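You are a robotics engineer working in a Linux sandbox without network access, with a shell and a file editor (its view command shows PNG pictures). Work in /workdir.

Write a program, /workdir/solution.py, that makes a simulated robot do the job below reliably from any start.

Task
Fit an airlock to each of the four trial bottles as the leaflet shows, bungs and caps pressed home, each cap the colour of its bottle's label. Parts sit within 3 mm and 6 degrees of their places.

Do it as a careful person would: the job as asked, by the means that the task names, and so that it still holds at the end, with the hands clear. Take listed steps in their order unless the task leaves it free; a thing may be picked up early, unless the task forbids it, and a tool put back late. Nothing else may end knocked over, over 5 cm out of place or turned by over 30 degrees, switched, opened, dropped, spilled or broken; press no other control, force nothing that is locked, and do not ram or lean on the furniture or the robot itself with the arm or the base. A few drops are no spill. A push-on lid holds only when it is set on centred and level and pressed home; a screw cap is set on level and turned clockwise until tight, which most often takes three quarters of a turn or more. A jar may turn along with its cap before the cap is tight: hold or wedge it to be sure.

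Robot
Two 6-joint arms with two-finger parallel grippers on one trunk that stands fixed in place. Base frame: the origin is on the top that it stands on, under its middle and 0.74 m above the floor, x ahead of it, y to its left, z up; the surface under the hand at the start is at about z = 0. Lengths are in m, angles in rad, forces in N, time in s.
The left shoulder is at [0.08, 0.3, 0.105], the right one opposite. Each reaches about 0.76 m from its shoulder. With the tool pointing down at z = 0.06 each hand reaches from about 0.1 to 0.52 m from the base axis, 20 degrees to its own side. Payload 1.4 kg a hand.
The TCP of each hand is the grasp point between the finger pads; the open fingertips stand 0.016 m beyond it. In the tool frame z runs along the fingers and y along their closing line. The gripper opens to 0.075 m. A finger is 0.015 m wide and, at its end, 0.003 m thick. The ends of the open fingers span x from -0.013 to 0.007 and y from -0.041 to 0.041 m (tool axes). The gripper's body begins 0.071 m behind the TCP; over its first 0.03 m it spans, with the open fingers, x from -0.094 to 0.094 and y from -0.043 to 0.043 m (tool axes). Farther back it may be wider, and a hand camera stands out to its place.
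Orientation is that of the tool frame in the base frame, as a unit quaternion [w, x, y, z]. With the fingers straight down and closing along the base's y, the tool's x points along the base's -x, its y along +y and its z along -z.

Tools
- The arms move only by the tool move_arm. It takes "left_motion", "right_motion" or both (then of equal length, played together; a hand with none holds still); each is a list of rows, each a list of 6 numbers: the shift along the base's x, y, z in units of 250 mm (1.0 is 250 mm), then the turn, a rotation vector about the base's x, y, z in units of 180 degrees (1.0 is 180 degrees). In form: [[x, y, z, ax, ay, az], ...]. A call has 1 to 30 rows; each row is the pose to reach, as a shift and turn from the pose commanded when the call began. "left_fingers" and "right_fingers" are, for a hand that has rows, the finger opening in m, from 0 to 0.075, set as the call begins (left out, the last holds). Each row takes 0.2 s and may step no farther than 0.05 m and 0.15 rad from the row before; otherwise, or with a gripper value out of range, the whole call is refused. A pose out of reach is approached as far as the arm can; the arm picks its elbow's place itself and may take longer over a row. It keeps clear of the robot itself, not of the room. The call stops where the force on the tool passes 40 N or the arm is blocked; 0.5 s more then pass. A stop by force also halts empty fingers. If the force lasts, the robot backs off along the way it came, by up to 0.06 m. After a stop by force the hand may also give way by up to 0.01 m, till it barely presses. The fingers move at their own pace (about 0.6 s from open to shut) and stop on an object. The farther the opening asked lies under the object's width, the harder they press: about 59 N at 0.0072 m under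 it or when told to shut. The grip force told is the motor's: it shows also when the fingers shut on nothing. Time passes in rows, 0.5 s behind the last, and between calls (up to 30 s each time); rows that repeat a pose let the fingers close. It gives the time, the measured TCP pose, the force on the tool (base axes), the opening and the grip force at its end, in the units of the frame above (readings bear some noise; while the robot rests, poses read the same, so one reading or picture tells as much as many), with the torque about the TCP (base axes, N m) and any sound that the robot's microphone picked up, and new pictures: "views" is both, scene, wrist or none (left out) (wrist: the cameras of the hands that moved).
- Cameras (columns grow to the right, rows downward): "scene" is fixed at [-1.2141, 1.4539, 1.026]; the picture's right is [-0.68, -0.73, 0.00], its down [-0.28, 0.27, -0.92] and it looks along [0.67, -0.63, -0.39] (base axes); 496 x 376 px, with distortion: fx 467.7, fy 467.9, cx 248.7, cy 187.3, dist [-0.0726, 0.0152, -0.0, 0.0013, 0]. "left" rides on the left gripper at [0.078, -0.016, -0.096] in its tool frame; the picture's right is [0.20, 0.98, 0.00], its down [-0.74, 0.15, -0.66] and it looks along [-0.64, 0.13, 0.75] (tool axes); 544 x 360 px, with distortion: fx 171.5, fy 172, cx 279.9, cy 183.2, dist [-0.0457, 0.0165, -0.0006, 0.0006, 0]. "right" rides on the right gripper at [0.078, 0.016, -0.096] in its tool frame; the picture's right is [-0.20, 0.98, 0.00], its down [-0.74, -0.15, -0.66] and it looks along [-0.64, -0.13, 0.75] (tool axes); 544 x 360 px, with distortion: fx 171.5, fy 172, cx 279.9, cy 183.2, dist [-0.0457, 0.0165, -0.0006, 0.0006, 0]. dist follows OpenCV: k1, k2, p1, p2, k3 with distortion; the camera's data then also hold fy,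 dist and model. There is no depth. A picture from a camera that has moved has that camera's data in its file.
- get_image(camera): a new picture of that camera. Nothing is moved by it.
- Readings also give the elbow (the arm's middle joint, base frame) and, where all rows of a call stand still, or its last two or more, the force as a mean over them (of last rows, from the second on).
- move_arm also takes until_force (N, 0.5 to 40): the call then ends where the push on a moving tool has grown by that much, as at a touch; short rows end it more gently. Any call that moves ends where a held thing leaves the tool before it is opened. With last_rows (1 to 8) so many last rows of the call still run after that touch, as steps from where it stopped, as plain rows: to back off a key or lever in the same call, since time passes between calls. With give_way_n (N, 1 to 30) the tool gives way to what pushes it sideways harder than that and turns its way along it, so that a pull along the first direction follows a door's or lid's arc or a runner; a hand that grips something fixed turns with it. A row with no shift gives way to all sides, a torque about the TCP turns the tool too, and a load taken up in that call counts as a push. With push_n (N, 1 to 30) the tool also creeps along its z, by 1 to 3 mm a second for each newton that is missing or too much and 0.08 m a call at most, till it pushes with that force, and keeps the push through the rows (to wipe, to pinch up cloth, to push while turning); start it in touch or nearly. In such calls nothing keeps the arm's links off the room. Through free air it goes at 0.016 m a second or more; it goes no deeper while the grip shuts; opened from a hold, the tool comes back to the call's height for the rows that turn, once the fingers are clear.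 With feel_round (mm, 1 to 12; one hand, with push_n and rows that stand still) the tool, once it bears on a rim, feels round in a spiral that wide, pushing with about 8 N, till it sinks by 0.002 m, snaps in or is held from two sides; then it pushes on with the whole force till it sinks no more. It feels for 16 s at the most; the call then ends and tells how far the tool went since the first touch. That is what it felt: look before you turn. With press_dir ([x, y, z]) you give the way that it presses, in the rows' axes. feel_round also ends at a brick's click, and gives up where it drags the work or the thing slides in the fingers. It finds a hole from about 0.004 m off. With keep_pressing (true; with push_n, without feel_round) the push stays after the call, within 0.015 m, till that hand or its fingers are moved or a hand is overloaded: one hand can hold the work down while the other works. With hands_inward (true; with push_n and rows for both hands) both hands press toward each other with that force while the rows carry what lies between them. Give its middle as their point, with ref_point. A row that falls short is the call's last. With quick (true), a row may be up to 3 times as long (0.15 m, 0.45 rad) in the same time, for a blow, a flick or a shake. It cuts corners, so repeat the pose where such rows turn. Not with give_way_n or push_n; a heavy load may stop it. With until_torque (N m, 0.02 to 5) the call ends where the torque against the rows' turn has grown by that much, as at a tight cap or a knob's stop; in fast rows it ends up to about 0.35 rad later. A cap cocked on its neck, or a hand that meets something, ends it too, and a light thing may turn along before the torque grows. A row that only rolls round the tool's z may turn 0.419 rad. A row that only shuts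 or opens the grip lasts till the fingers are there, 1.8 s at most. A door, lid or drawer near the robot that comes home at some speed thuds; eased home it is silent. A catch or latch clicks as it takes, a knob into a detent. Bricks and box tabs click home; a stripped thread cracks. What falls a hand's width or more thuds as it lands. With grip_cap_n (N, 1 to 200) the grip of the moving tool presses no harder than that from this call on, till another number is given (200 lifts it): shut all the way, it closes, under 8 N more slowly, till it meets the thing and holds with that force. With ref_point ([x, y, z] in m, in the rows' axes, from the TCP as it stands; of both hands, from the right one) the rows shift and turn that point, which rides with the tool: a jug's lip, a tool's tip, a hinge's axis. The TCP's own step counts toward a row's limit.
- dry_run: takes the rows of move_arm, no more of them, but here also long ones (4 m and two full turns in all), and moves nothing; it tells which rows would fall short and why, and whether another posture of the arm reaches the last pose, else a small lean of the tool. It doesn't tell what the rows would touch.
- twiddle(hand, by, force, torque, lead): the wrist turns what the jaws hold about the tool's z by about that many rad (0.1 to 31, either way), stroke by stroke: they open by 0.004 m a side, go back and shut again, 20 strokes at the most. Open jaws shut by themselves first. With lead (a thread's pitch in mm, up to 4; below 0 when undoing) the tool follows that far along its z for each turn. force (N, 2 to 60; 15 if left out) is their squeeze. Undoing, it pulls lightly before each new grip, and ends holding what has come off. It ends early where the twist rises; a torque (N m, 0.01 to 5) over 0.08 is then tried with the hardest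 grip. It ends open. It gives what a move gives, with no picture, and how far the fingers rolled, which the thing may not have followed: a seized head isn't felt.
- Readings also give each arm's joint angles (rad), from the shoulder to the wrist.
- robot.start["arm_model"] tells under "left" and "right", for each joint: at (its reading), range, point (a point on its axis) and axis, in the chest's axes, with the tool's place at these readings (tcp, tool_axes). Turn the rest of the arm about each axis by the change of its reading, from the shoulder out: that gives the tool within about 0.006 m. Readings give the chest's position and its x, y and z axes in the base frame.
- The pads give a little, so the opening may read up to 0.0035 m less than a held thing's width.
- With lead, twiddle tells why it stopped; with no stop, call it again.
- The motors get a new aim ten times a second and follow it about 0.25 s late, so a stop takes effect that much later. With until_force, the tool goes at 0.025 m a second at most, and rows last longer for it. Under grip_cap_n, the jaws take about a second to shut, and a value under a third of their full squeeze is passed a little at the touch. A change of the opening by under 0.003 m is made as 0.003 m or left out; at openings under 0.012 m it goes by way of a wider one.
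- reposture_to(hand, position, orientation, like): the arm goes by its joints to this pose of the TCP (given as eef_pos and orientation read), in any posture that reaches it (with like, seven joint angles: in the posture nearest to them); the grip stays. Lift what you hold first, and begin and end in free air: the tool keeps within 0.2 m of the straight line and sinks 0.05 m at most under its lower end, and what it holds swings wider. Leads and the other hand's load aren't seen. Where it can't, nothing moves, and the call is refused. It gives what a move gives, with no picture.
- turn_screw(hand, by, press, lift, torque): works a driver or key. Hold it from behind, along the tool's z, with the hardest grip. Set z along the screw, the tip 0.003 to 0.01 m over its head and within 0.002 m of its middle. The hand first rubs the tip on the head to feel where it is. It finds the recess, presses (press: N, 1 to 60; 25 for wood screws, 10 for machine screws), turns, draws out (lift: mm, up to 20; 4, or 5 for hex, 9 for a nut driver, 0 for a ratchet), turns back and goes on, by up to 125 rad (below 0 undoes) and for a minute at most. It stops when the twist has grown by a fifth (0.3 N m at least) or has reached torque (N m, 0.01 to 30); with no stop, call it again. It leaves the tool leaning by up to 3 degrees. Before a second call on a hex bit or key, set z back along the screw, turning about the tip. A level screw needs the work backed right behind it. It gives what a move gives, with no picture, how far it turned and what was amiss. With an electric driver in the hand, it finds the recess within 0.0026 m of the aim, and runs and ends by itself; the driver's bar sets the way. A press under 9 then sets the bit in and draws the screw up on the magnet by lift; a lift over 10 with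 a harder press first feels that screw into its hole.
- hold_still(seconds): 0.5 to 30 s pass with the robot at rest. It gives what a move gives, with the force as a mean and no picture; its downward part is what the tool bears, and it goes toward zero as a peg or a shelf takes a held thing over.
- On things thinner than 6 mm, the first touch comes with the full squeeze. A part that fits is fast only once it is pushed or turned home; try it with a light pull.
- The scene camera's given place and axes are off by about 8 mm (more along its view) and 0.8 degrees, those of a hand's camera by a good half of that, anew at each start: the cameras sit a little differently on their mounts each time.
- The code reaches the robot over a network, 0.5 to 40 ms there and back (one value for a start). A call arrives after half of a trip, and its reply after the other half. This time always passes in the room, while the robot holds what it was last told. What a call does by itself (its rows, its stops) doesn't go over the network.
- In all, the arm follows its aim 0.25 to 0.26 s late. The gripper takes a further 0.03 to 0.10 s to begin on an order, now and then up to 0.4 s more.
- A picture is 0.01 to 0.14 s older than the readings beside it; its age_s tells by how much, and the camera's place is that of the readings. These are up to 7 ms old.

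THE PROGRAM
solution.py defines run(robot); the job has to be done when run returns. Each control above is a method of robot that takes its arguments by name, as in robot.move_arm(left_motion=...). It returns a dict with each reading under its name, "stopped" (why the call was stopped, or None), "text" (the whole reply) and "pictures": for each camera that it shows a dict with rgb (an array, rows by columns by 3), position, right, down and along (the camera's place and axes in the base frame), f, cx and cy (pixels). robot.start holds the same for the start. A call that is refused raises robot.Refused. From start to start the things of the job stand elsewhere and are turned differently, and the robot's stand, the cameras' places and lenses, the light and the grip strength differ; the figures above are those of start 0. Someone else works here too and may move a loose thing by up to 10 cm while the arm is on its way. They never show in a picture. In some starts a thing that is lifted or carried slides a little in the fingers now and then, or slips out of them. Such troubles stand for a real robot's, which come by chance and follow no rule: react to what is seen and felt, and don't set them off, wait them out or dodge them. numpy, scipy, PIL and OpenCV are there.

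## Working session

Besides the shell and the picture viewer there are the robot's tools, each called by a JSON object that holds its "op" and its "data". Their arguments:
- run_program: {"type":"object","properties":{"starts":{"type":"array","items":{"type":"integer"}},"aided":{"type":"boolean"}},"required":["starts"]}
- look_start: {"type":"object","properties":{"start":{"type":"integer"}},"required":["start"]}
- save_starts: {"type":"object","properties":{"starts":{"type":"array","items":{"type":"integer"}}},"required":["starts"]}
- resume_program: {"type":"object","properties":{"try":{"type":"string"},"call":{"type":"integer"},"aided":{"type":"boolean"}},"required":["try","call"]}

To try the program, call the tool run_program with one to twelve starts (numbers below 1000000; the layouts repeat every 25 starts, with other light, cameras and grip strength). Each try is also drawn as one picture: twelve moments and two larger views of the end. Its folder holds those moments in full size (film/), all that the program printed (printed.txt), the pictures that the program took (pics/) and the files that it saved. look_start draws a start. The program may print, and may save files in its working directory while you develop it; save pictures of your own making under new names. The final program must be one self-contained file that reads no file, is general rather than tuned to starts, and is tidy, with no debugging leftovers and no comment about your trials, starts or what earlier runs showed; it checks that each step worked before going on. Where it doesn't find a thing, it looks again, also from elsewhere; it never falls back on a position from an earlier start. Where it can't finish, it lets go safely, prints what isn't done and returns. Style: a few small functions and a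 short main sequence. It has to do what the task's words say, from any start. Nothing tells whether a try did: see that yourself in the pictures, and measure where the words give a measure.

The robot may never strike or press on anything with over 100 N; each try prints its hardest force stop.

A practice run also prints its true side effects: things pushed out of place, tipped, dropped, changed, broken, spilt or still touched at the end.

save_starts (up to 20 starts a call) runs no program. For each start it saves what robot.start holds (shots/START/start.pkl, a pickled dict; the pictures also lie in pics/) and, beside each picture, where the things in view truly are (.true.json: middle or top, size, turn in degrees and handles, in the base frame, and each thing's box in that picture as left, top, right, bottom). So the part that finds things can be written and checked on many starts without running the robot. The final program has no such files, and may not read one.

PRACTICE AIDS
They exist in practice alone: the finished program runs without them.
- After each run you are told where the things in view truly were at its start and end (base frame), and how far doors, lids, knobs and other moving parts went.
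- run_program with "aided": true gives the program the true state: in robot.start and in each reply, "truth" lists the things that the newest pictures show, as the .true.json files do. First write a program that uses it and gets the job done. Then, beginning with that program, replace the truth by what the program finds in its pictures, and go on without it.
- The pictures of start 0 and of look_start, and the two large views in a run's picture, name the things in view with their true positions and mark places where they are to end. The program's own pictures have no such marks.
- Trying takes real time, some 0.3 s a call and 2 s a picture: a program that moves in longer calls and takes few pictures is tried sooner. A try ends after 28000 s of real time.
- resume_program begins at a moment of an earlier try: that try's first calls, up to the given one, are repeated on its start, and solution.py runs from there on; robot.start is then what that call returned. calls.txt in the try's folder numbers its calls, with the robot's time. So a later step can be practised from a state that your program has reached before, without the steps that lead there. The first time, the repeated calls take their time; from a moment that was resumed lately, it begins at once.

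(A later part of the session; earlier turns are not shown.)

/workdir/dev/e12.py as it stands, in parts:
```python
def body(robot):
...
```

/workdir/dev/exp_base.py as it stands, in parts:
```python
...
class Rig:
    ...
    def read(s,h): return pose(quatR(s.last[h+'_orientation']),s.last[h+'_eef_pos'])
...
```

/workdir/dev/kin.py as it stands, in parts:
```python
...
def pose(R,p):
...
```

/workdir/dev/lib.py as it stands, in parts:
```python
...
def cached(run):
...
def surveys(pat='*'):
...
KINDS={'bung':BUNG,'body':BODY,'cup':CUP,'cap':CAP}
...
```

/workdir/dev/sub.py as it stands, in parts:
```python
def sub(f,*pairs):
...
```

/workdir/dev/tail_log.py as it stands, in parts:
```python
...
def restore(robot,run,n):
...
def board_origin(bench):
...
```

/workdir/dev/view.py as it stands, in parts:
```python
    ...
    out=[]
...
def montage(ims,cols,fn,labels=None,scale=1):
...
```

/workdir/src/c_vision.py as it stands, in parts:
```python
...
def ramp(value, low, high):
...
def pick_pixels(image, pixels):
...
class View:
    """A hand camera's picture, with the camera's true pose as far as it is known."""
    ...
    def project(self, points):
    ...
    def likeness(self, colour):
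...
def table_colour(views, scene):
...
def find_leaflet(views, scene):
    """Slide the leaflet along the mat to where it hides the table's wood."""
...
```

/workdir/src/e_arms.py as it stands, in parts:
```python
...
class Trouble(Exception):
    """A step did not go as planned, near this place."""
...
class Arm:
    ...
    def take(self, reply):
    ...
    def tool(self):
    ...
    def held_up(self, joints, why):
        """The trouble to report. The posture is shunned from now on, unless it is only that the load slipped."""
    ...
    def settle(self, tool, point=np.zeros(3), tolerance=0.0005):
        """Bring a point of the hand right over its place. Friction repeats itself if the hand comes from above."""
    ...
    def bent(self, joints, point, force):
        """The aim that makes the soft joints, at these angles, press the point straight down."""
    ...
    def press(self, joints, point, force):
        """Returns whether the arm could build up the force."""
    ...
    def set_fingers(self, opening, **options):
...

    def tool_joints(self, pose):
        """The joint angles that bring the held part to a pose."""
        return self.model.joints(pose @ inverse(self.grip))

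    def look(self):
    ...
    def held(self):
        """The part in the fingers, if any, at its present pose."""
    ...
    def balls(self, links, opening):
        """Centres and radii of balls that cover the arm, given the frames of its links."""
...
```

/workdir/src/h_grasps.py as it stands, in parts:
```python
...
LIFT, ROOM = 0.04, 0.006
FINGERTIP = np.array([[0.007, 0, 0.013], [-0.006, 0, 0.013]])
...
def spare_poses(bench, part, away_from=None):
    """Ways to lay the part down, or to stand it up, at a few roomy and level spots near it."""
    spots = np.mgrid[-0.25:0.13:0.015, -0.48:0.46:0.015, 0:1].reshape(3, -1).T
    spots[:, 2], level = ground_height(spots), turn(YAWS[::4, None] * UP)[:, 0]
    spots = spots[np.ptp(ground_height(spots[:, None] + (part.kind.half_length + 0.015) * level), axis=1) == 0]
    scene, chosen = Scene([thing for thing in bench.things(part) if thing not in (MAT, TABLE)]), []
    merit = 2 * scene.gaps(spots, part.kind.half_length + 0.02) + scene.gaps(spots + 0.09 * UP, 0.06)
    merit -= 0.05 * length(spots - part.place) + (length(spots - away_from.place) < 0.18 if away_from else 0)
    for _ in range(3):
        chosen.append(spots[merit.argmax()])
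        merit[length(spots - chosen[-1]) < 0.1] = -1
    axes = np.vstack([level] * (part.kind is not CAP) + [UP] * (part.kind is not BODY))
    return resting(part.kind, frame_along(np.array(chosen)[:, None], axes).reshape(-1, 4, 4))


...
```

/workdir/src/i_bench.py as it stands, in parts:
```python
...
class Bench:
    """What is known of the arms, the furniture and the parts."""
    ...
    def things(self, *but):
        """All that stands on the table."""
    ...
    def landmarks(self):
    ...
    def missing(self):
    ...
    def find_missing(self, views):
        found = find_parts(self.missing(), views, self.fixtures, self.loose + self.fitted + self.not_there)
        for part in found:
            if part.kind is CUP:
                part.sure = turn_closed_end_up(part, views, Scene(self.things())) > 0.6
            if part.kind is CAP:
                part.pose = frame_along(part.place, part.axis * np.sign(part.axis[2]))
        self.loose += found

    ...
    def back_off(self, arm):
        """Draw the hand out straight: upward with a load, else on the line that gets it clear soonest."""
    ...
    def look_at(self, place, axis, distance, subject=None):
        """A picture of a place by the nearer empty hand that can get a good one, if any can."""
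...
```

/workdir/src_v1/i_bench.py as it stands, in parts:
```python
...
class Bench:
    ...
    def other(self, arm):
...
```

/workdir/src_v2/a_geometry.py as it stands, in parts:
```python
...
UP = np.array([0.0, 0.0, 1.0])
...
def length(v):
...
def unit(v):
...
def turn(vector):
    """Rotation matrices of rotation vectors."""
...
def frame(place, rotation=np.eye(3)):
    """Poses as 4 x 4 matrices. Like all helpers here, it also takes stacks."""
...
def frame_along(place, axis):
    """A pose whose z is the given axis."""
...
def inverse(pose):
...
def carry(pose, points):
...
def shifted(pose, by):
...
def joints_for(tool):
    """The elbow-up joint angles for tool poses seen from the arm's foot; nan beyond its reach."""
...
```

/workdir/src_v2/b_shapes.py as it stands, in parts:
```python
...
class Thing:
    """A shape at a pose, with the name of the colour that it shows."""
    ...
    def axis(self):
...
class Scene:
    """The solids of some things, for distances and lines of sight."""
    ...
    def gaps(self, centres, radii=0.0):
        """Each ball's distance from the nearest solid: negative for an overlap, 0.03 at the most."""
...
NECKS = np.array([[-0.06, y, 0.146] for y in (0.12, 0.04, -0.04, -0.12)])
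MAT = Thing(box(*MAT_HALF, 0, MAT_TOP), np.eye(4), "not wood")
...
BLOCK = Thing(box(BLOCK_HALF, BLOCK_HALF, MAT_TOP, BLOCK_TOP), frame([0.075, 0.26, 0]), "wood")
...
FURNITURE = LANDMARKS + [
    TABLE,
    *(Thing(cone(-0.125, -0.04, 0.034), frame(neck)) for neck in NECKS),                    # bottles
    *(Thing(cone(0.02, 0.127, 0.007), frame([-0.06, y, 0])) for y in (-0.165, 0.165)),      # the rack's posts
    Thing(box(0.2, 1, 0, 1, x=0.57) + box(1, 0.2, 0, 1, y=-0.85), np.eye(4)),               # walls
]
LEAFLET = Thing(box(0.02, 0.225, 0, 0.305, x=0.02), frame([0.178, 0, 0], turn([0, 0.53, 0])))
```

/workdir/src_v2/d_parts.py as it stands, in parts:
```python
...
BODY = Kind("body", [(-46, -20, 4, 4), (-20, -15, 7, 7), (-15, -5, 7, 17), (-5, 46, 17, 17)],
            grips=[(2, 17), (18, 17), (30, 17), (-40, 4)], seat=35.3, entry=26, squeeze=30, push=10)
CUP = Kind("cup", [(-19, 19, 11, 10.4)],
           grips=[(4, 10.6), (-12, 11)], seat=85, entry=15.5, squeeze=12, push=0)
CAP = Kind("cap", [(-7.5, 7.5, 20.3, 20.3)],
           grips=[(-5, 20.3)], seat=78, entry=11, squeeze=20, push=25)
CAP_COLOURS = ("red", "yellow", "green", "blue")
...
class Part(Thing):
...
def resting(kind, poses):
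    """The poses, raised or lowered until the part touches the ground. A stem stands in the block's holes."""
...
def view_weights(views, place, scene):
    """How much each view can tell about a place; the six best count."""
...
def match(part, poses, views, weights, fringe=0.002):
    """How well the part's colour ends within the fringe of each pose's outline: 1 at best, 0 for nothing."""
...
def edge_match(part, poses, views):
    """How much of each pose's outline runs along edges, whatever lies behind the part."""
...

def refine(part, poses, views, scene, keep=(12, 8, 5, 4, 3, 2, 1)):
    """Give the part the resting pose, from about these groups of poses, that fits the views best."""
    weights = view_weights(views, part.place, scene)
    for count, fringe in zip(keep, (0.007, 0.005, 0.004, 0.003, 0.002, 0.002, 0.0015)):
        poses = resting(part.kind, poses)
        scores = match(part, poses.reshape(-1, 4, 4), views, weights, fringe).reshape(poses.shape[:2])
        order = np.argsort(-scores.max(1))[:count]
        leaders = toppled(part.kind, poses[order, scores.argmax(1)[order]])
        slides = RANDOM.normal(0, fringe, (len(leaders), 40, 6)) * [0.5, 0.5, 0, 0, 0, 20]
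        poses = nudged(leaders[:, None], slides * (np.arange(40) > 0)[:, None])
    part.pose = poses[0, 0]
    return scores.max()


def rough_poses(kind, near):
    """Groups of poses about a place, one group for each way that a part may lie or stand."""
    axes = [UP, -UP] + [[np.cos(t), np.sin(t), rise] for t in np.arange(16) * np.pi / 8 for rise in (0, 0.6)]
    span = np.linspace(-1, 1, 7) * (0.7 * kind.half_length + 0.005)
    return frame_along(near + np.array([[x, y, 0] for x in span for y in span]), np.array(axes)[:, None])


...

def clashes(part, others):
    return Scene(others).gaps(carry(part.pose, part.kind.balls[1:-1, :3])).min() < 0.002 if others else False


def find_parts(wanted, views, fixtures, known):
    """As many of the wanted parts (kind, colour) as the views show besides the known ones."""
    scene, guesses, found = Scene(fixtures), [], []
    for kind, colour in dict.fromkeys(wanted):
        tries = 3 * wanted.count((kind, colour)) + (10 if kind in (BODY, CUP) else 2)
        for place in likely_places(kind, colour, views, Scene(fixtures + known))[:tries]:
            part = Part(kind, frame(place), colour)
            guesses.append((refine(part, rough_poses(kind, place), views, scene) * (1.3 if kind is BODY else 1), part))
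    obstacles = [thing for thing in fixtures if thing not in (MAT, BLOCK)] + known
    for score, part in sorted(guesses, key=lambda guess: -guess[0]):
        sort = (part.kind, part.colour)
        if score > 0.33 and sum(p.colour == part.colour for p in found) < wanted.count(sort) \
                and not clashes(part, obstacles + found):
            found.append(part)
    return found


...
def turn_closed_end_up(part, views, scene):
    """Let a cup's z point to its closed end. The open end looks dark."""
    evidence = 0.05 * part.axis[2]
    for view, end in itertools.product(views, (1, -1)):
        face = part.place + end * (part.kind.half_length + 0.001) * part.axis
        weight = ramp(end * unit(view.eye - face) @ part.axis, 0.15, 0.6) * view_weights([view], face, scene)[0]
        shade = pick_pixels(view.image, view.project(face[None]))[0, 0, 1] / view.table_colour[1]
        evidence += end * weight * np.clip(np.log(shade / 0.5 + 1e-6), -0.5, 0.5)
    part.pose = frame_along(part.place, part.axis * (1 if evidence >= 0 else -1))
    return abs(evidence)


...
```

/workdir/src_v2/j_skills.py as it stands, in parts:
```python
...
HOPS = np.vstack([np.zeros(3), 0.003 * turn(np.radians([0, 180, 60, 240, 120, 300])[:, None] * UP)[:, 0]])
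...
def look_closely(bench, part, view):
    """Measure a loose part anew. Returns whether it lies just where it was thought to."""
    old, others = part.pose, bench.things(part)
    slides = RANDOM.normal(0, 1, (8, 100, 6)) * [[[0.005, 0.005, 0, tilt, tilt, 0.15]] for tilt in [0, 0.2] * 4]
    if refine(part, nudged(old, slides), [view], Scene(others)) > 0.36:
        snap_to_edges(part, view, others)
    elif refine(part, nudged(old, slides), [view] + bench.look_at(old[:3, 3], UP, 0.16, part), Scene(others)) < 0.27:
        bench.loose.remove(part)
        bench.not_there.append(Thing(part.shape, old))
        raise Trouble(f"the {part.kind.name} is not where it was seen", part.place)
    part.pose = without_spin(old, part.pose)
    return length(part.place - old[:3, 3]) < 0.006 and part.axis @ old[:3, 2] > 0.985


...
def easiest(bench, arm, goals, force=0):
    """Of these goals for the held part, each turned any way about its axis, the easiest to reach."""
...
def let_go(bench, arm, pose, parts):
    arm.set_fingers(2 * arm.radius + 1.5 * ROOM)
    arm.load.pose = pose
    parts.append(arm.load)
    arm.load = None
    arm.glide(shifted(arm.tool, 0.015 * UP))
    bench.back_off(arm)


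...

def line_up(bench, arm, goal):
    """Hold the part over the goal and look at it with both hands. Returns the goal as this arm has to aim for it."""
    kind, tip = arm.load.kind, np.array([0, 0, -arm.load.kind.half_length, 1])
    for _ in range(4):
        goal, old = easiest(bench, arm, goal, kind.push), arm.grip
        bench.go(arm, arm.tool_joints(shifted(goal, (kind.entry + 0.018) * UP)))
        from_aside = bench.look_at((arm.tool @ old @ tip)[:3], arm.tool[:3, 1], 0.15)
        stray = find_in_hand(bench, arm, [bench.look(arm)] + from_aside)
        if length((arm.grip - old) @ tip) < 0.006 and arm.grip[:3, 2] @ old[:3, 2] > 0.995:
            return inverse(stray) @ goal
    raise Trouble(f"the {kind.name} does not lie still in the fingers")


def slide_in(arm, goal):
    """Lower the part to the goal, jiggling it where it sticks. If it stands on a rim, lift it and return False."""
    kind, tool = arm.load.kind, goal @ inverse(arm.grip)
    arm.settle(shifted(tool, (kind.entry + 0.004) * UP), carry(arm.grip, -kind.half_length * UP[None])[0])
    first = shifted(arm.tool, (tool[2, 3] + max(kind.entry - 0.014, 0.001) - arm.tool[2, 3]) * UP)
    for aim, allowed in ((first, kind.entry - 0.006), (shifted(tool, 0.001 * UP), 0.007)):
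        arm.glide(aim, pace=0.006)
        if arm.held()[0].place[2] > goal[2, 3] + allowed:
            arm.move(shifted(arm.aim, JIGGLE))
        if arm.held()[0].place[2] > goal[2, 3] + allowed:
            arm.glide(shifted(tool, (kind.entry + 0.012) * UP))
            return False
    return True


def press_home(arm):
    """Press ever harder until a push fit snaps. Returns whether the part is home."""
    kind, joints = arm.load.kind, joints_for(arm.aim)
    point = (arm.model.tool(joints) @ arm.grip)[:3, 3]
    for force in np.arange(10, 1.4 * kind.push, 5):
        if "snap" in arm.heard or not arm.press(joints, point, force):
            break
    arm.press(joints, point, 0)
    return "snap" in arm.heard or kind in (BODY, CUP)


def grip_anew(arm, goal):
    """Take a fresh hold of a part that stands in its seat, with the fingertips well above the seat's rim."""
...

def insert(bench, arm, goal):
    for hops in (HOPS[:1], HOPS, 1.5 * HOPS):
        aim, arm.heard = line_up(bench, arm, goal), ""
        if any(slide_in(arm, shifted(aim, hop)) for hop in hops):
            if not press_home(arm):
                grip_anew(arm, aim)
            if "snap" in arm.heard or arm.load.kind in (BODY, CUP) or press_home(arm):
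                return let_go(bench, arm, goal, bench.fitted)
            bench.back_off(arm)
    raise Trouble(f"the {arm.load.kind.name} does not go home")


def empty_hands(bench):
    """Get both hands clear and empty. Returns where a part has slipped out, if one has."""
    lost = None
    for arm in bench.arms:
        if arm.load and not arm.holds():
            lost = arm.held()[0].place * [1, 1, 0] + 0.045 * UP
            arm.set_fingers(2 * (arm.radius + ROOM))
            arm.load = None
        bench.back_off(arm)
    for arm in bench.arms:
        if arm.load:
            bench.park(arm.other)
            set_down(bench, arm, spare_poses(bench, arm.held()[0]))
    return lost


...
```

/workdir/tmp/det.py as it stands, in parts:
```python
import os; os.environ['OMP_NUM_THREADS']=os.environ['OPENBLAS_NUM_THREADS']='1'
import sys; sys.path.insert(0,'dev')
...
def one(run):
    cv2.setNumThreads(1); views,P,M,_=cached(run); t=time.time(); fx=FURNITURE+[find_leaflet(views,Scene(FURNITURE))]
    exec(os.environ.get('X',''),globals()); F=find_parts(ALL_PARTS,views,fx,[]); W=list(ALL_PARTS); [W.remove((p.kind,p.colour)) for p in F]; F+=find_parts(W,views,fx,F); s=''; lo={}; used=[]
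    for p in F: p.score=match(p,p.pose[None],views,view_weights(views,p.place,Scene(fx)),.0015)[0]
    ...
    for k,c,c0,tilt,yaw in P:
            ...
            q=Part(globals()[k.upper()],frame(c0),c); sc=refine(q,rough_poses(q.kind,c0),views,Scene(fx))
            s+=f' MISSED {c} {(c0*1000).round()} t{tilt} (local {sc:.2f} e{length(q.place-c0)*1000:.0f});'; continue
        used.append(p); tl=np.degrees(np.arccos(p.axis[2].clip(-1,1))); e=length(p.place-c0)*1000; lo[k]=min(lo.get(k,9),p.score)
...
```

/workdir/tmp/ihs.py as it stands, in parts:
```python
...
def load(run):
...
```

```bash
cd /workdir && PYTHONPATH=dev python3 - <<'E'
from sub import sub
sub('d_parts.py','''    """Let a cup's z point to its closed end. The open end looks dark."""
    evidence = 0.05 * part.axis[2]
    for view, end in itertools.product(views, (1, -1)):
        face = part.place + end * (part.kind.half_length + 0.001) * part.axis
        weight = ramp(end * unit(view.eye - face) @ part.axis, 0.15, 0.6) * view_weights([view], face, scene)[0]
        shade = pick_pixels(view.image, view.project(face[None]))[0, 0, 1] / view.table_colour[1]
        evidence += end * weight * np.clip(np.log(shade / 0.5 + 1e-6), -0.5, 0.5)
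''','''    """Let a cup's z point to its closed end: the open one shows a dark bore in a bright rim. Returns how clearly."""
    spokes = turn(np.arange(16)[:, None] * np.pi / 8 * UP)[:, None, 0] * np.arange(0, 0.0125, 0.001)[:, None]
    evidence = 0.05 * part.axis[2]
    for view, end in itertools.product(views, (1, -1)):
        face = carry(part.pose, spokes + end * part.kind.half_length * UP)
        weight = ramp(end * unit(view.eye - face[0, 0]) @ part.axis, 0.25, 0.6) * view_weights([view], face[0, 0], scene)
        shade = pick_pixels(view.image, view.project(face))[..., 2] + 10
        rim, bore = np.percentile(shade[:, 6:].max(1), 25), np.percentile(shade[:, :5], 30)
        evidence += end * weight[0] * np.clip((1.1 - rim / bore) / 0.1, -2, 1)
''',
'''    axes = [UP, -UP] + [[np.cos(t), np.sin(t), rise] for t in np.arange(16) * np.pi / 8 for rise in (0, 0.6)]
''','''    lying = [[np.cos(t), np.sin(t), rise] for t in np.arange(16) * np.pi / 8 for rise in (0, 0.6)]
    axes = [UP] if kind is CAP else [UP, -UP] + lying
''',
'''grips=[(4, 10.6), (-12, 11)], seat=85, entry=15.5, squeeze=12, push=0)''','''grips=[(11, 10.5), (0, 10.7), (-12, 11)], seat=72, entry=31, squeeze=12, push=0)''',
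'''seat=78, entry=11, squeeze=20, push=25)''','''seat=78, entry=11, squeeze=28, push=25)''')
sub('i_bench.py','''            if part.kind is CUP:
                part.sure = turn_closed_end_up(part, views, Scene(self.things())) > 0.6
            if part.kind is CAP:
                part.pose = frame_along(part.place, part.axis * np.sign(part.axis[2]))
''','''            part.sure = part.kind is not CUP or turn_closed_end_up(part, views, Scene(self.things())) > 1
''')
sub('h_grasps.py','''    axes = np.vstack([level] * (part.kind is not CAP) + [UP] * (part.kind is not BODY))
''','''    inverted = part.axis[2] < -0.5
    axes = np.vstack([level] * (part.kind is not CAP or inverted) + [UP, -UP][:1 + inverted] * (part.kind is not BODY))
''')
sub('j_skills.py',
'''        bench.loose.remove(part)
        raise Trouble("the fingers came down on something", part.place)
''','''        bench.loose.remove(part)
        raise arm.held_up(arm.joints, "the fingers came down on something")
''',
'''    arm.set_fingers(2 * arm.radius + 1.5 * ROOM)
''','''    arm.set_fingers(2 * (arm.radius + ROOM))
''',
'''def line_up(bench, arm, goal):''','''def over_rim(arm, goal):
    """The goal; for a cup, which falls the last of its way, at the height where the fingertips just clear the body."""
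    tips = carry(goal @ inverse(arm.grip), FINGERTIP)[:, 2].min()
    return shifted(goal, (BODY_RIM + 0.002 - tips) * UP) if arm.load.kind is CUP else goal


def line_up(bench, arm, goal):''',
'''easiest(bench, arm, goal, kind.push), arm.grip''','''easiest(bench, arm, over_rim(arm, goal), kind.push), arm.grip''',
'''            return inverse(stray) @ goal
''','''            return inverse(stray) @ over_rim(arm, goal)
''',
'''(shifted(tool, 0.001 * UP), 0.007)):''','''(shifted(tool, 0.001 * UP), 0.007 if kind.push else 0.004)):''',
'''    """Press ever harder until a push fit snaps. Returns whether the part is home."""
    kind, joints = arm.load.kind, joints_for(arm.aim)
    point = (arm.model.tool(joints) @ arm.grip)[:3, 3]
    for force in np.arange(10, 1.4 * kind.push, 5):
        if "snap" in arm.heard or not arm.press(joints, point, force):
            break
    arm.press(joints, point, 0)
    return "snap" in arm.heard or kind in (BODY, CUP)
''','''    """Press ever harder until a push fit snaps, then ease off as far as the arm has bent. Returns whether it is home."""
    start, height, point = arm.aim, arm.tool[2, 3], arm.held()[0].place
    for force in np.arange(10, 1.4 * arm.load.kind.push, 5):
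        if "snap" in arm.heard or not arm.press(joints_for(start), point, force):
            break
    sunk = height - arm.tool[2, 3] - FLEX * force
    arm.press(joints_for(shifted(start, -max(sunk, 0) * UP)), point, 0)
    return "snap" in arm.heard or arm.load.kind is BODY
''',
'''def insert(bench, arm, goal):
    for hops in (HOPS[:1], HOPS, 1.5 * HOPS):
        aim, arm.heard = line_up(bench, arm, goal), ""
        if any(slide_in(arm, shifted(aim, hop)) for hop in hops):
            if not press_home(arm):
                grip_anew(arm, aim)
            if "snap" in arm.heard or arm.load.kind in (BODY, CUP) or press_home(arm):
                return let_go(bench, arm, goal, bench.fitted)
            bench.back_off(arm)
    raise Trouble(f"the {arm.load.kind.name} does not go home")
''','''def bring_home(arm, goal):
    """Centre a cup for its fall; press the other parts, with a fresh hold if need be. Returns whether it worked."""
    if arm.load.kind is CUP:
        arm.settle(goal @ inverse(arm.grip), arm.tip(), tolerance=0.0004)
        return True
    if press_home(arm):
        return True
    grip_anew(arm, goal)
    return press_home(arm)


def insert(bench, arm, goal):
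    """Fit the held part. A cup or cap that does not even go in is taken to be upside down."""
    kind, went_in = arm.load.kind, False
    for hops in (HOPS[:1], HOPS, 1.5 * HOPS):
        aim, arm.heard = line_up(bench, arm, goal), ""
        if any(slide_in(arm, shifted(aim, hop)) for hop in hops):
            if bring_home(arm, aim):
                return let_go(bench, arm, goal, bench.fitted)
            bench.back_off(arm)
            went_in = True
    if kind in (CUP, CAP) and not went_in:
        arm.grip = arm.grip @ frame(np.zeros(3), turn([np.pi, 0, 0]))
    raise Trouble(f"the {kind.name} does not go home")
''',
'''carry(arm.grip, -kind.half_length * UP[None])[0])''','''arm.tip())''',
'''STRAY = ''','''FLEX = 0.0003                                                   # how far the links give, in m per N
BODY_RIM = NECKS[0, 2] + BODY.seat + BODY.half_length
STRAY = ''',
'''    kind, tip = arm.load.kind, np.array([0, 0, -arm.load.kind.half_length, 1])
''','''    kind = arm.load.kind
''',
'''        goal, old = easiest(bench, arm, over_rim(arm, goal), kind.push), arm.grip
''','''        goal, tip, axis = easiest(bench, arm, over_rim(arm, goal), kind.push), arm.tip(), arm.grip[:3, 2]
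''',
'''bench.look_at((arm.tool @ old @ tip)[:3], arm.tool[:3, 1], 0.15)''','''bench.look_at(carry(arm.tool, tip[None])[0], arm.tool[:3, 1], 0.15)''',
'''length((arm.grip - old) @ tip) < 0.006 and arm.grip[:3, 2] @ old[:3, 2] > 0.995''','''length(arm.tip() - tip) < 0.006 and arm.grip[:3, 2] @ axis > 0.995''')
sub('e_arms.py','''    def tool_joints(self, pose):''','''    def tip(self):
        """The held part's lower end, in the tool's frame."""
        return self.grip[:3, 3] - self.load.kind.half_length * self.grip[:3, 2]

    def tool_joints(self, pose):''')
E
grep -h "press" runs/022_start1{05,09,19}/trace.txt | cut -c1-120 | head -50
```

```text
c83 t154   press True snap 10:146/10 15:144/17 0:146/-0
c109 t204   press True snap 10:145/10 15:143/15 0:146/-5
c133 t242   press True snap 10:145/10 15:143/15 0:147/1
c163 t296   press True snap 10:145/13 15:140/17 0:144/2
c187 t346   press True  10:180/11 0:184/1
c214 t401   press True  10:179/11 0:182/-0
c254 t481   press True  10:180/11 0:183/0
c284 t538   press True  10:179/11 0:182/0
c307 t584   press True  0:232/1
c332 t633   press True  0:233/-0
c358 t685   press True  0:232/0
c385 t732   press True  0:231/1
c412 t781   press True snap 10:224/10 15:220/15 0:224/0
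c454 t856   press True snap 10:223/11 15:220/16 0:224/-0
c479 t908   press True snap 10:222/11 15:220/15 0:223/0
c503 t958   press True snap 10:223/9 15:220/16 0:225/-1
c80 t156   press True snap 10:145/10 15:143/15 0:146/-1
c108 t212   press True snap 10:144/14 15:142/18 0:145/3
c143 t266   press True snap 10:145/10 15:143/15 0:145/-1
c184 t346   press True snap 10:143/12 15:139/15 20:133/19 0:141/-4
c213 t404   press True  10:180/10 0:184/-1
c238 t456   press True  10:179/11 0:183/1
c260 t502   press True  10:177/10 0:181/-0
c298 t581   press True  10:179/9 0:181/-0
c323 t629   press True  0:232/-1
c347 t674   press True  0:231/1
c372 t718   press True  0:231/2
c402 t783   press True  0:232/1
c427 t830   press True snap 10:223/13 15:221/16 0:224/-0
c454 t881   press True snap 10:222/11 15:220/16 0:224/-1
c484 t938   press True snap 10:223/12 15:220/17 0:226/-2
c515 t998   press True snap 10:222/12 15:220/15 20:185/18 0:210/-3
c78 t150   press True snap 10:145/9 15:142/15 0:147/-1
c105 t197   press True snap 10:146/11 15:143/15 0:147/-2
c133 t243   press True snap 10:145/11 15:143/15 0:145/-1
c158 t293   press False  10:145/11 15:144/17 20:141/23 25:138/27 30:148/-1 0:147/2
c170 t313   press False  10:143/13 15:143/18 20:139/23 25:137/28 30:147/-1 0:146/-1
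c185 t336   press False  10:146/12 15:145/17 20:144/23 25:140/27 30:152/-0 0:147/1
c193 t352   press True snap 10:143/12 15:141/17 0:145/-1
c221 t419   press True  10:185/10 0:188/0
c254 t480   press True  10:180/13 0:182/-0
c278 t526   press True  10:179/12 0:182/0
c305 t584   press True  10:179/11 0:182/-2
c327 t623   press True  0:232/1
c351 t670   press True  0:233/0
c372 t709   press True  0:233/1
c395 t753   press True  0:232/2
c438 t819   press True snap 10:223/11 15:219/15 0:224/0
c468 t878   press True snap 10:223/9 15:221/12 0:225/-0
c497 t934   press True snap 10:222/10 15:220/16 0:224/-0
```

```bash
cd /workdir
time python3 tmp/det.py '*' flip | cut -c1-250
```

```text
100 11s leaf 0 min 0.68 0.53 0.66 0.52 cup [-155. -140.   28.] e2 t0/180; cup [-139. -195.   28.] e2 t0/180; cup [  17. -251.   28.] e1 t0/180; cup [ -82. -201.   28.] e1 t0/180;
101 14s leaf 50 min 0.71 0.35 0.47 0.56 MISSED body [ 40. 225.  56.] t0 (local 0.24 e60); cup [ -49. -399.   10.] e6 t89/76; cup [ 159. -365.   28.] e1 t0/174; cup [ 111. -351.   28.] e2 t0/180;
103 11s leaf 0 min 0.79 0.53 0.66 0.70 cup [ -99. -315.   28.] e1 t0/180; cup [-113. -408.   19.] e2 t0/180; cup [  60. -268.   28.] e1 t0/180;
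105 10s leaf 0 min 0.71 0.35 0.66 0.62 cup [-137. -156.   28.] e1 t0/180; cup [  37. -364.   28.] e1 t0/180; cup [  99. -267.   28.] e1 t0/180; cup [ -69. -300.   28.] e1 t0/180;
102 11s leaf 0 min 0.69 0.31 0.65 0.58 cup [   2. -373.   28.] e0 t0/180; cup [ 151. -399.   10.] e5 t89/77; cup [-127. -354.   28.] e1 t0/180; cup [  78. -359.   28.] e1 t0/180;
104 11s leaf 0 min 0.78 0.47 0.49 0.63 cup [  38. -289.   28.] e1 t0/180; cup [ -38. -276.   28.] e1 t0/180; cup [ 107. -325.   28.] e1 t0/180;
106 11s leaf -5 min 0.73 0.44 0.65 0.64 cup [  32. -240.   28.] e1 t0/180; cup [ -46. -230.   28.] e1 t0/180; cup [ -69. -274.   28.] e0 t0/180; cup [-137. -114.   28.] e2 t0/180;
107 11s leaf 0 min 0.41 0.37 0.46 0.51 cup [-157. -113.   28.] e1 t0/178; body [ 66. 352.  26.] e4 t90/90; cup [ -80. -352.   28.] e4 t0/180; cup [  52. -239.   28.] e1 t0/180; cup [-126. -235.   28.] e2 t0/180; bung [-96. 244.  25.] e4 t0/0;
108 10s leaf 0 min 0.71 0.34 0.49 0.59 cup [-155. -133.   28.] e1 t0/180; cup [ -28. -373.   28.] e4 t0/180; cup [-111. -229.   28.] e2 t0/180; body [209. 367.  17.] e6 t90/90; cup [ -33. -250.   28.] e2 t0/180; red [  40. -365.   17.] e5 t0/0;
109 11s leaf 0 min 0.74 0.54 0.59 0.58 cup [-149.  102.   28.] e2 t0/180; cup [ -36. -265.   28.] e0 t0/180; cup [  92. -365.   28.] e1 t0/180;
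110 11s leaf 0 min 0.57 0.36 0.60 0.48 cup [  94. -371.   28.] e1 t0/180; cup [ -82. -211.   28.] e1 t0/180; cup [-126. -346.   28.] e1 t0/180; cup [-109. -405.   19.] e2 t0/180; bung [188. 313.  15.] e2 t74/90;
111 11s leaf 0 min 0.67 0.42 0.62 0.61 cup [-132. -115.   28.] e2 t0/180; body [155. 480.  17.] e5 t90/90; cup [ -62. -235.   28.] e1 t0/180;
112 10s leaf 0 min 0.63 0.39 0.71 0.65 cup [-139. -125.   28.] e2 t0/180; cup [-111. -314.   28.] e1 t0/180; cup [ -86. -360.   28.] e1 t0/180; cup [ 138. -351.   28.] e0 t0/180;
113 9s leaf 5 min 0.67 0.29 0.56 0.60 cup [-129. -305.   28.] e3 t0/180; cup [ 106. -379.   28.] e0 t0/180; cup [-140. -212.   28.] e2 t0/180; body [ 92. 470.  17.] e4 t90/90; cup [ -47. -355.   28.] e2 t0/180;
114 11s leaf 0 min 0.69 0.44 0.64 0.54 cup [-179. -213.   10.] e5 t89/77; cup [ -27. -338.   28.] e2 t0/180; cup [  43. -399.   10.] e5 t89/77; cup [  53. -332.   28.] e2 t0/180; red [ 109. -284.   17.] e4 t0/0;
115 9s leaf -105 min 0.73 0.35 0.55 0.65 cup [ -48. -315.   28.] e1 t0/180; body [110. 225.  56.] e4 t0/0; cup [-121. -307.   28.] e1 t0/180; body [221. 332.  17.] e6 t90/90; cup [-112. -240.   28.] e1 t0/180;
116 10s leaf -20 min 0.62 0.41 0.65 0.52 cup [ -97. -263.   28.] e1 t0/180; cup [  53. -221.   28.] e1 t0/180; cup [ -91. -363.   28.] e1 t0/180; cup [-104. -217.   28.] e1 t0/180;
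117 10s leaf 15 min 0.72 0.35 0.58 0.57 cup [ -95. -202.   28.] e1 t0/180; cup [  85. -405.   19.] e1 t0/180; cup [-108. -284.   28.] e1 t0/180; body [224. 269.  17.] e5 t90/90; cup [-122. -364.   28.] e1 t0/180;
118 13s leaf 0 min 0.70 0.29 0.63 0.71 cup [-100. -358.   28.] e1 t0/180; cup [ -42. -316.   28.] e1 t0/180; MISSED body [110. 295.  56.] t0 (local 0.41 e70); cup [-156. -162.   28.] e1 t0/180;
119 13s leaf 0 min 0.67 0.60 0.70 0.55 MISSED body [-144.  155.   26.] t90 (local 0.55 e1); cup [-138. -197.   28.] e1 t0/180; cup [  -8. -223.   28.] e1 t0/180; cup [-126. -360.   28.] e1 t0/180; cup [  68. -363.   28.] e1 t0/180;
120 11s leaf 0 min 0.74 0.33 0.56 0.68 cup [-116. -337.   28.] e2 t0/180; cup [-148. -196.   28.] e2 t0/180; MISSED body [207. 235.  17.] t90 (local 0.29 e44); cup [  42. -294.   28.] e2 t0/180; red [  52. -392.   13.] e4 t17/18; EXTRA body [248. 254
121 10s leaf 0 min 0.70 0.41 0.57 0.69 cup [-137. -201.   28.] e2 t0/180; body [199. 311.  17.] e5 t90/90; cup [  90. -220.   28.] e1 t0/180;
122 10s leaf 10 min 0.75 0.37 0.42 0.53 cup [-126. -303.   28.] e5 t0/180; cup [  67. -378.   28.] e5 t0/180; cup [ -33. -244.   28.] e5 t0/180; red [  79. -220.   17.] e5 t0/0; yellow [ -95. -359.   17.] e4 t0/0; green [  64. -291.   17.] e4 t0/0; b
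123 10s leaf 0 min 0.69 0.42 0.69 0.50 cup [  86. -342.   28.] e1 t0/180; cup [-115. -217.   28.] e1 t0/180; cup [ -30. -333.   28.] e0 t0/180; cup [ -74. -260.   28.] e1 t0/180; blue [  22. -267.   17.] e4 t0/0;
124 10s leaf 0 min 0.70 0.41 0.70 0.47 cup [-101. -373.   28.] e1 t0/180; cup [  52. -227.   28.] e1 t0/180; cup [ -80. -253.   28.] e1 t0/180; cup [-110. -310.   28.] e1 t0/180;
real	2m20.619s
user	4m23.261s
sys	0m5.629s
```

```bash
cd /workdir && cat tmp/near.py; cat > tmp/bd.py <<'E'
import sys; sys.path.insert(0,'dev')
from lib import *
ims=[];lab=[]
for a in sys.argv[1:]:
    r,c=a.split(':'); c=np.array(eval(c))/1000; run=surveys(r)[0]; views,P,M,_=cached(run); fx=FURNITURE+[find_leaflet(views,Scene(FURNITURE))]
    w=view_weights(views,c,Scene(fx)); 
    for i in np.argsort(-w)[:3]:
        v=views[i]; x,y=v.project(c[None])[0].astype(int); im=np.pad(v.image,[(60,60),(60,60),(0,0)]); L=np.pad(v.likeness('body'),60)
        ims+=[im[y+10:y+110,x+10:x+110].clip(0,255).astype(np.uint8),np.dstack([L[y+10:y+110,x+10:x+110]*255]*3).astype(np.uint8)]; lab+=[f'{r} v{i} {w[i]:.2f}','']
montage(ims,6,'tmp/m.png',lab,2.4)
E
python3 tmp/bd.py 101:[40,225,56] 118:[110,295,56] 120:[207,235,17] 119:[-144,155,26] 113:[92,470,17]
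```

```text
import sys; sys.path.insert(0,'dev')
from lib import *
ims=[]
for a in sys.argv[1:]:
    run,p,col=a.split(':'); p=np.array(eval(p))/1000; views=cached(surveys(run)[0])[0]; w=view_weights(views,p,Scene(FURNITURE))
    for i in np.argsort(-w)[:3]:
        v=views[i]; u=tuple(map(float,v.project(p))); ims.append(cv2.getRectSubPix(v.image,(130,100),u).clip(0,255).astype(np.uint8))
        ims.append((cv2.getRectSubPix(v.likeness(col),(130,100),u)[...,None]*[255,255,255]).astype(np.uint8))
montage(ims,6,'tmp/m.png',scale=2)
```

View /workdir/tmp/m.png

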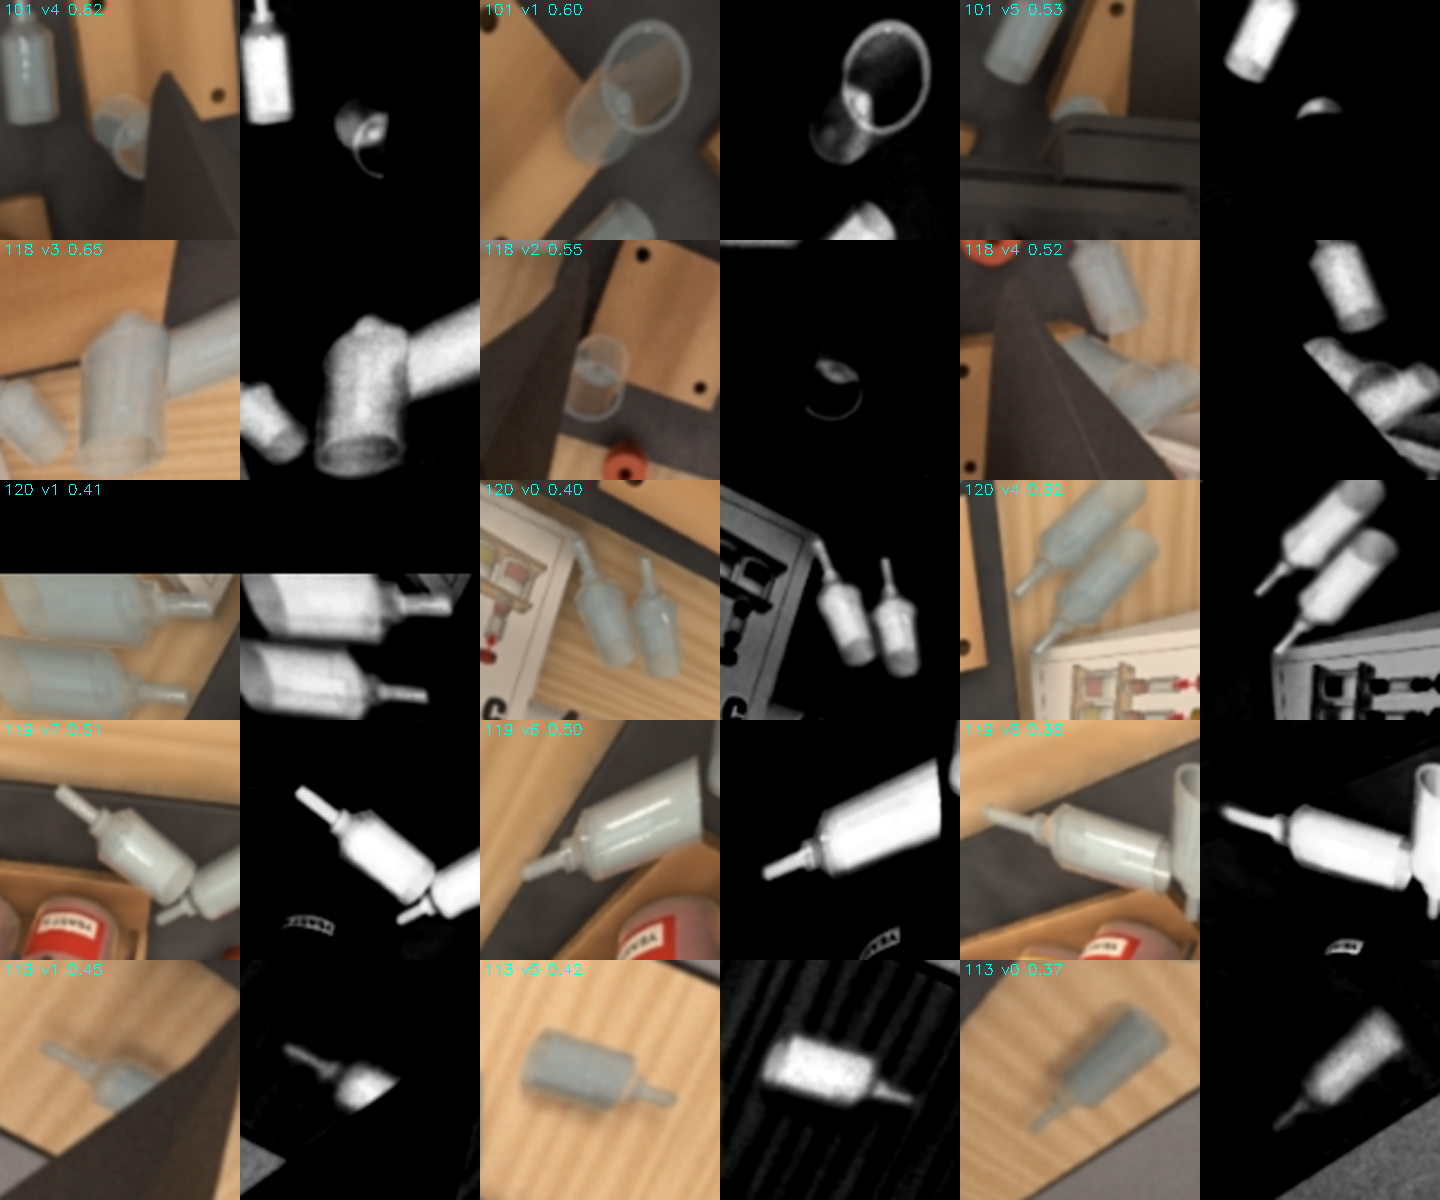

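```bash
cd /workdir && python3 - <<'E'
import json,glob,collections
c=collections.Counter()
for f in glob.glob('shots/*/pics/*.true.json'):
    j=json.load(open(f)); j=j if isinstance(j,list) else j.get('things',j)
    for t in j: c[t['name']]+=1
print(c)
E
PYTHONPATH=dev python3 - <<'E'
from sub import sub
sub('d_parts.py','''def refine(part, poses, views, scene, keep=(12, 8, 5, 4, 3, 2, 1)):
    """Give the part the resting pose, from about these groups of poses, that fits the views best."""
    weights = view_weights(views, part.place, scene)
    for count, fringe in zip(keep, (0.007, 0.005, 0.004, 0.003, 0.002, 0.002, 0.0015)):
        poses = resting(part.kind, poses)
        scores = match(part, poses.reshape(-1, 4, 4), views, weights, fringe).reshape(poses.shape[:2])
''','''def overlap(kind, poses, scene):
    """From 0 to 1: how far the core of a part at each pose runs into other things."""
    core = kind.balls[kind.balls[:, 3] > 0.01, :3]
    return ramp(scene.gaps(carry(poses, core)).min(-1), 0.004, -0.002)


def refine(part, poses, views, scene):
    """Give the part the free resting pose, from about these groups of poses, that fits the views best."""
    weights = view_weights(views, part.place, scene)
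    for count, fringe in zip((12, 8, 5, 4, 3, 2, 1), (0.007, 0.005, 0.004, 0.003, 0.002, 0.002, 0.0015)):
        poses = resting(part.kind, poses)
        scores = match(part, poses.reshape(-1, 4, 4), views, weights, fringe).reshape(poses.shape[:2])
        scores -= overlap(part.kind, poses, scene)
''',
'''def clashes(part, others):
    return Scene(others).gaps(carry(part.pose, part.kind.balls[1:-1, :3])).min() < 0.002 if others else False


''','',
'''def find_parts(wanted, views, fixtures, known):
    """As many of the wanted parts (kind, colour) as the views show besides the known ones."""
    scene, guesses, found = Scene(fixtures), [], []
''','''def find_parts(wanted, views, known):
    """As many of the wanted parts (kind, colour) as the views show besides the known things."""
    scene, guesses, found = Scene(known), [], []
''','views, Scene(fixtures + known))[:tries]','views, scene)[:tries]',
'''    obstacles = [thing for thing in fixtures if thing not in (MAT, BLOCK)] + known
''','',
'''        sort = (part.kind, part.colour)
        if score > 0.33 and sum(p.colour == part.colour for p in found) < wanted.count(sort) \\
                and not clashes(part, obstacles + found):
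''','''        short = sum(other.colour == part.colour for other in found) < wanted.count((part.kind, part.colour))
        if score > 0.33 and short and overlap(part.kind, part.pose, Scene(known + found)) < 0.3:
''')
sub('i_bench.py','find_parts(self.missing(), views, self.fixtures, self.loose + self.fitted + self.not_there)','find_parts(self.missing(), views, self.things() + self.not_there)')
E
sed -i 's/find_parts(ALL_PARTS,views,fx,\[\])/find_parts(ALL_PARTS,views,fx)/; s/find_parts(W,views,fx,F)/find_parts(W,views,fx+F)/' tmp/det.py
cat > tmp/bs.py <<'E'
# scores of true bodies (refined locally) under likeness variants
import os; os.environ['OMP_NUM_THREADS']=os.environ['OPENBLAS_NUM_THREADS']='1'
import sys; sys.path.insert(0,'dev')
from lib import *
import lib
for r in sys.argv[1].split(','):
    run=surveys(r)[0]; views,P,M,_=cached(run); fx=FURNITURE+[find_leaflet(views,Scene(FURNITURE))]; s=r
    for k,c,c0,tilt,yaw in P:
        if k=='body' and tilt<10:
            q=Part(BODY,frame(c0),'body'); w=view_weights(views,c0,Scene(fx))
            s+=f' {(c0*1000).round()} '+' '.join(f'{match(q,q.pose[None],views,w,f)[0]:.2f}' for f in (.007,.004,.0015))+' edges '+' '.join(f'{edge_match(q,q.pose[None],[v])[0]:.2f}' for v,x in zip(views,w) if x>0)
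    if s!=r: print(s)
E
python3 tmp/bs.py $(seq -s, 100 124)
```

```text
Counter({'inner cup': 378, 'airlock body': 375, 'bored bung': 363, 'red airlock cap': 96, 'yellow airlock cap': 96, 'green airlock cap': 96, 'blue airlock cap': 96, 'black work board': 24, 'yeast trial stand': 12})
100 [170. 288.  46.] 0.73 0.71 0.49 edges 0.47 0.30 0.30 0.20 0.18 0.25
101 [ 40. 225.  56.] 0.33 0.28 0.25 edges 0.47 0.32 0.32 0.23 0.32 0.30 [143. 390.  46.] 0.53 0.47 0.28 edges 0.26 0.30 0.28 0.30 0.26 0.30
102 [ 40. 225.  56.] 0.61 0.55 0.45 edges 0.34 0.35 0.43 0.32 0.24 0.34
103 [168. 271.  46.] 0.70 0.67 0.48 edges 0.33 0.23 0.31 0.31 0.17
105 [110. 225.  56.] 0.61 0.49 0.33 edges 0.46 0.25 0.25 0.31 0.26 0.21
107 [110. 225.  56.] 0.53 0.49 0.31 edges 0.21 0.20 0.24 0.30 0.33 0.28
108 [ 41. 390.  46.] 0.50 0.46 0.30 edges 0.46 0.29 0.30 0.37 0.37 0.31
110 [-167.  250.   46.] 0.59 0.54 0.41 edges 0.17 0.26 0.37 0.46 0.22 0.13 [110. 225.  56.] 0.61 0.51 0.35 edges 0.52 0.31 0.23 0.28 0.26 0.23
112 [-168.  261.   46.] 0.52 0.51 0.42 edges 0.22 0.30 0.26 0.51 0.24 [165. 260.  46.] 0.60 0.55 0.37 edges 0.33 0.34 0.18 0.25 0.23 0.26
114 [-110.  391.   46.] 0.51 0.48 0.37 edges 0.37 0.48 0.17 0.27 0.33
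115 [110. 225.  56.] 0.61 0.53 0.34 edges 0.35 0.34 0.24 0.23 0.21 0.29 [119. 390.  46.] 0.56 0.53 0.42 edges 0.27 0.47 0.37 0.36 0.31 0.31
116 [ -1. 393.  46.] 0.56 0.53 0.37 edges 0.36 0.28 0.38 0.33 0.32 0.27
117 [ 91. 386.  46.] 0.49 0.45 0.29 edges 0.36 0.34 0.34 0.37 0.31 0.26
118 [110. 295.  56.] 0.50 0.38 0.23 edges 0.33 0.31 0.18 0.26 0.25 0.28
121 [  7. 392.  46.] 0.51 0.51 0.44 edges 0.36 0.37 0.49 0.37 0.34 0.34 [105. 393.  46.] 0.57 0.50 0.39 edges 0.27 0.45 0.29 0.32 0.25 0.23
122 [ 40. 225.  56.] 0.45 0.42 0.37 edges 0.50 0.46 0.30 0.33 0.37 0.34 [167. 326.  46.] 0.61 0.54 0.36 edges 0.28 0.31 0.30 0.30 0.24 0.17
123 [-87. 393.  46.] 0.52 0.48 0.41 edges 0.37 0.36 0.36 0.47 0.45
```

```bash
cd /workdir && cat > tmp/hov.py <<'E'
# cache of hover views: (run,n,kind,colour,view dict,planned place,truth(centre,tilt),others)
import os; os.environ['OMP_NUM_THREADS']=os.environ['OPENBLAS_NUM_THREADS']='1'
import sys,re; sys.path.insert(0,'dev')
from lib import *
import lib
exec(open('dev/tail_log.py').read())
def build(run):
    name=os.path.basename(run); fn=f'cache/hov_{name}.pkl'
    if os.path.exists(fn): return pickle.load(open(fn,'rb'))
    log=pickle.load(open(run+'/log.pkl','rb')); cps=sorted(int(f.split('cp')[-1][:-4]) for f in glob.glob(run+'/cp*')); out=[]; plan_=None
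    for l in open(run+'/trace.txt').read().splitlines():
        m=re.match(r'c(\d+) t\d+ plan (\w+) (\w+) \[(.*?)\]',l)
        if m:
            n0=int(m[1]); side,col,pl=m[2],m[3],np.array(m[4].split(),float)/1000
            n=next((i for i in range(n0+1,min(n0+9,len(log))) if log[i][0]=='get_image'),None)
            if n is None or log[n][1]['camera']!=side: continue
            cp=max(c for c in cps if c<=n0); B,_=restore(None,name,cp); arm=B.arms[side=='right']; o=board_origin(B)
            ps=[p for p in B.loose if p.colour==col and length(p.place-pl)<.002]
            if not ps: continue
            r=log[n][2]; last=next(log[i][2] for i in range(n,0,-1) if 'left_eef_pos' in log[i][2])
            for a in B.arms: a.take(last); a.load=None
            class R:
                def get_image(s,camera): return r
            arm.robot=R(); v=B.look(arm); T=[t for t in r.get('truth',[]) if t['name'].endswith(ps[0].kind.name) and (ps[0].kind is not CAP or t['name'].startswith(col))]
            if not T: continue
            t=min(T,key=lambda t:length(np.array(t['centre'])-o-pl))
            out.append(dict(run=name[-3:],n=n,kind=ps[0].kind.name,colour=col,pose=ps[0].pose,view={**v.__dict__,'image':r['pictures'][side]['rgb'],'maps':{}},true=np.array(t['centre'])-o,tilt=t['tilt'],leaf=[f for f in B.fixtures if len(f.shape.solids)==1 and abs(f.pose[0,2])>.3][0].pose,others=[(p.kind.name,p.pose) for p in B.loose+B.fitted if p is not ps[0]]))
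    pickle.dump(out,open(fn,'wb')); return out
def case(h):
    v=View.__new__(View); v.__dict__=dict(h['view']); v.maps={}; v.image=cv2.GaussianBlur(v.image.astype(np.float32),(0,0),.7)
    b=Bench.__new__(Bench); b.fixtures=FURNITURE+[Thing(LEAFLET.shape,h['leaf'])]; p=Part(KINDS[h['kind']],h['pose'],h['colour']); b.loose=[Part(KINDS[k],q,k) for k,q in h['others']]+[p]; b.fitted=[]; b.not_there=[]
    b.look_at=lambda *a:b.__dict__.update(second=True) or []
    return b,p,v
def one(run):
    cv2.setNumThreads(1); out=[]; rf=lib.refine; S=[]
    lib.refine=lambda *a:S.append(rf(*a)) or S[-1]
    for h in build(run):
        if h['kind'] not in KIND: continue
        b,p,v=case(h); S.clear()
        try: look_closely(b,p,v); ok=1
        except Trouble: ok=0
        tl=np.degrees(np.arccos(p.axis[2].clip(-1,1)))
        out.append((h['run'],h['n'],h['kind'],h['tilt'],S[0],ok,length(p.place-h['true'])*1000,abs(tl-h['tilt']),length(h['pose'][:3,3]-h['true'])*1000))
    lib.refine=rf; return out
if __name__=='__main__':
    from multiprocessing import Pool
    KIND=sys.argv[2]; runs=sorted(r for p in sys.argv[1].split(',') for r in glob.glob(f'runs/{p}*'))
    for s in sys.argv[3:] or ['']:
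        exec(s,lib.__dict__); R=sum(Pool(2).map(one,runs),[]); print(s[:100])
        for k in KINDS:
            for nm,Q in (('standing',[r for r in R if r[2]==k and r[3]<30]),('lying',[r for r in R if r[2]==k and r[3]>=30])):
                G=[r for r in Q if r[8]<15]
                if G: print(' ',k,nm,len(G),'score min/med %.2f %.2f'%(min(r[4] for r in G),np.median([r[4] for r in G])),'err med %.1f rms %.1f'%(np.median([r[6] for r in G]),np.sqrt(np.mean([r[6]**2 for r in G]))),*[f'{r[0]}/{r[1]}:s{r[4]:.2f},e{r[6]:.0f},t{r[7]:.0f}' for r in G if r[6]>3.3 or r[4]<.36 or r[7]>8],'GONE',*[f'{r[0]}/{r[1]}:s{r[4]:.2f},d{r[8]:.0f},e{r[6]:.0f}' for r in Q if r[8]>=15])
E
time python3 tmp/hov.py 022,020_start100 'bung body cup cap' 2>&1 | cut -c1-330
```

```text
  bung standing 38 score min/med 0.00 0.78 err med 1.4 rms 1.7 123/61:s0.79,e4,t0 123/117:s0.00,e2,t0 GONE 100/84:s0.00,d70,e74 109/115:s0.00,d85,e87 121/85:s0.00,d82,e83
  bung lying 13 score min/med 0.70 0.80 err med 1.2 rms 1.7 114/132:s0.76,e4,t2 GONE
  body standing 10 score min/med 0.19 0.50 err med 1.9 rms 3.2 105/171:s0.50,e4,t0 118/166:s0.19,e6,t0 122/160:s0.50,e4,t0 GONE
  body lying 50 score min/med 0.37 0.55 err med 1.4 rms 2.4 118/306:s0.37,e11,t10 120/218:s0.45,e6,t0 GONE 105/222:s0.02,d160,e141 118/300:s0.35,d228,e211 120/270:s0.39,d44,e43
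  cup standing 44 score min/med 0.47 0.73 err med 1.8 rms 2.4 117/442:s0.48,e7,t0 122/324:s0.77,e3,t0 122/377:s0.53,e5,t0 GONE
  cup lying 10 score min/med 0.55 0.78 err med 2.7 rms 4.1 114/411:s0.67,e9,t18 114/418:s0.83,e5,t16 114/477:s0.83,e5,t16 122/402:s0.75,e4,t7 GONE
  cap standing 46 score min/med 0.54 0.85 err med 2.0 rms 2.4 105/486:s0.85,e5,t0 117/561:s0.54,e4,t0 122/430:s0.67,e5,t3 124/415:s0.85,e4,t0 124/467:s0.86,e4,t0 124/495:s0.86,e4,t0 GONE 118/493:s0.00,d94,e97
real	0m21.962s
user	0m36.411s
sys	0m1.736s
```

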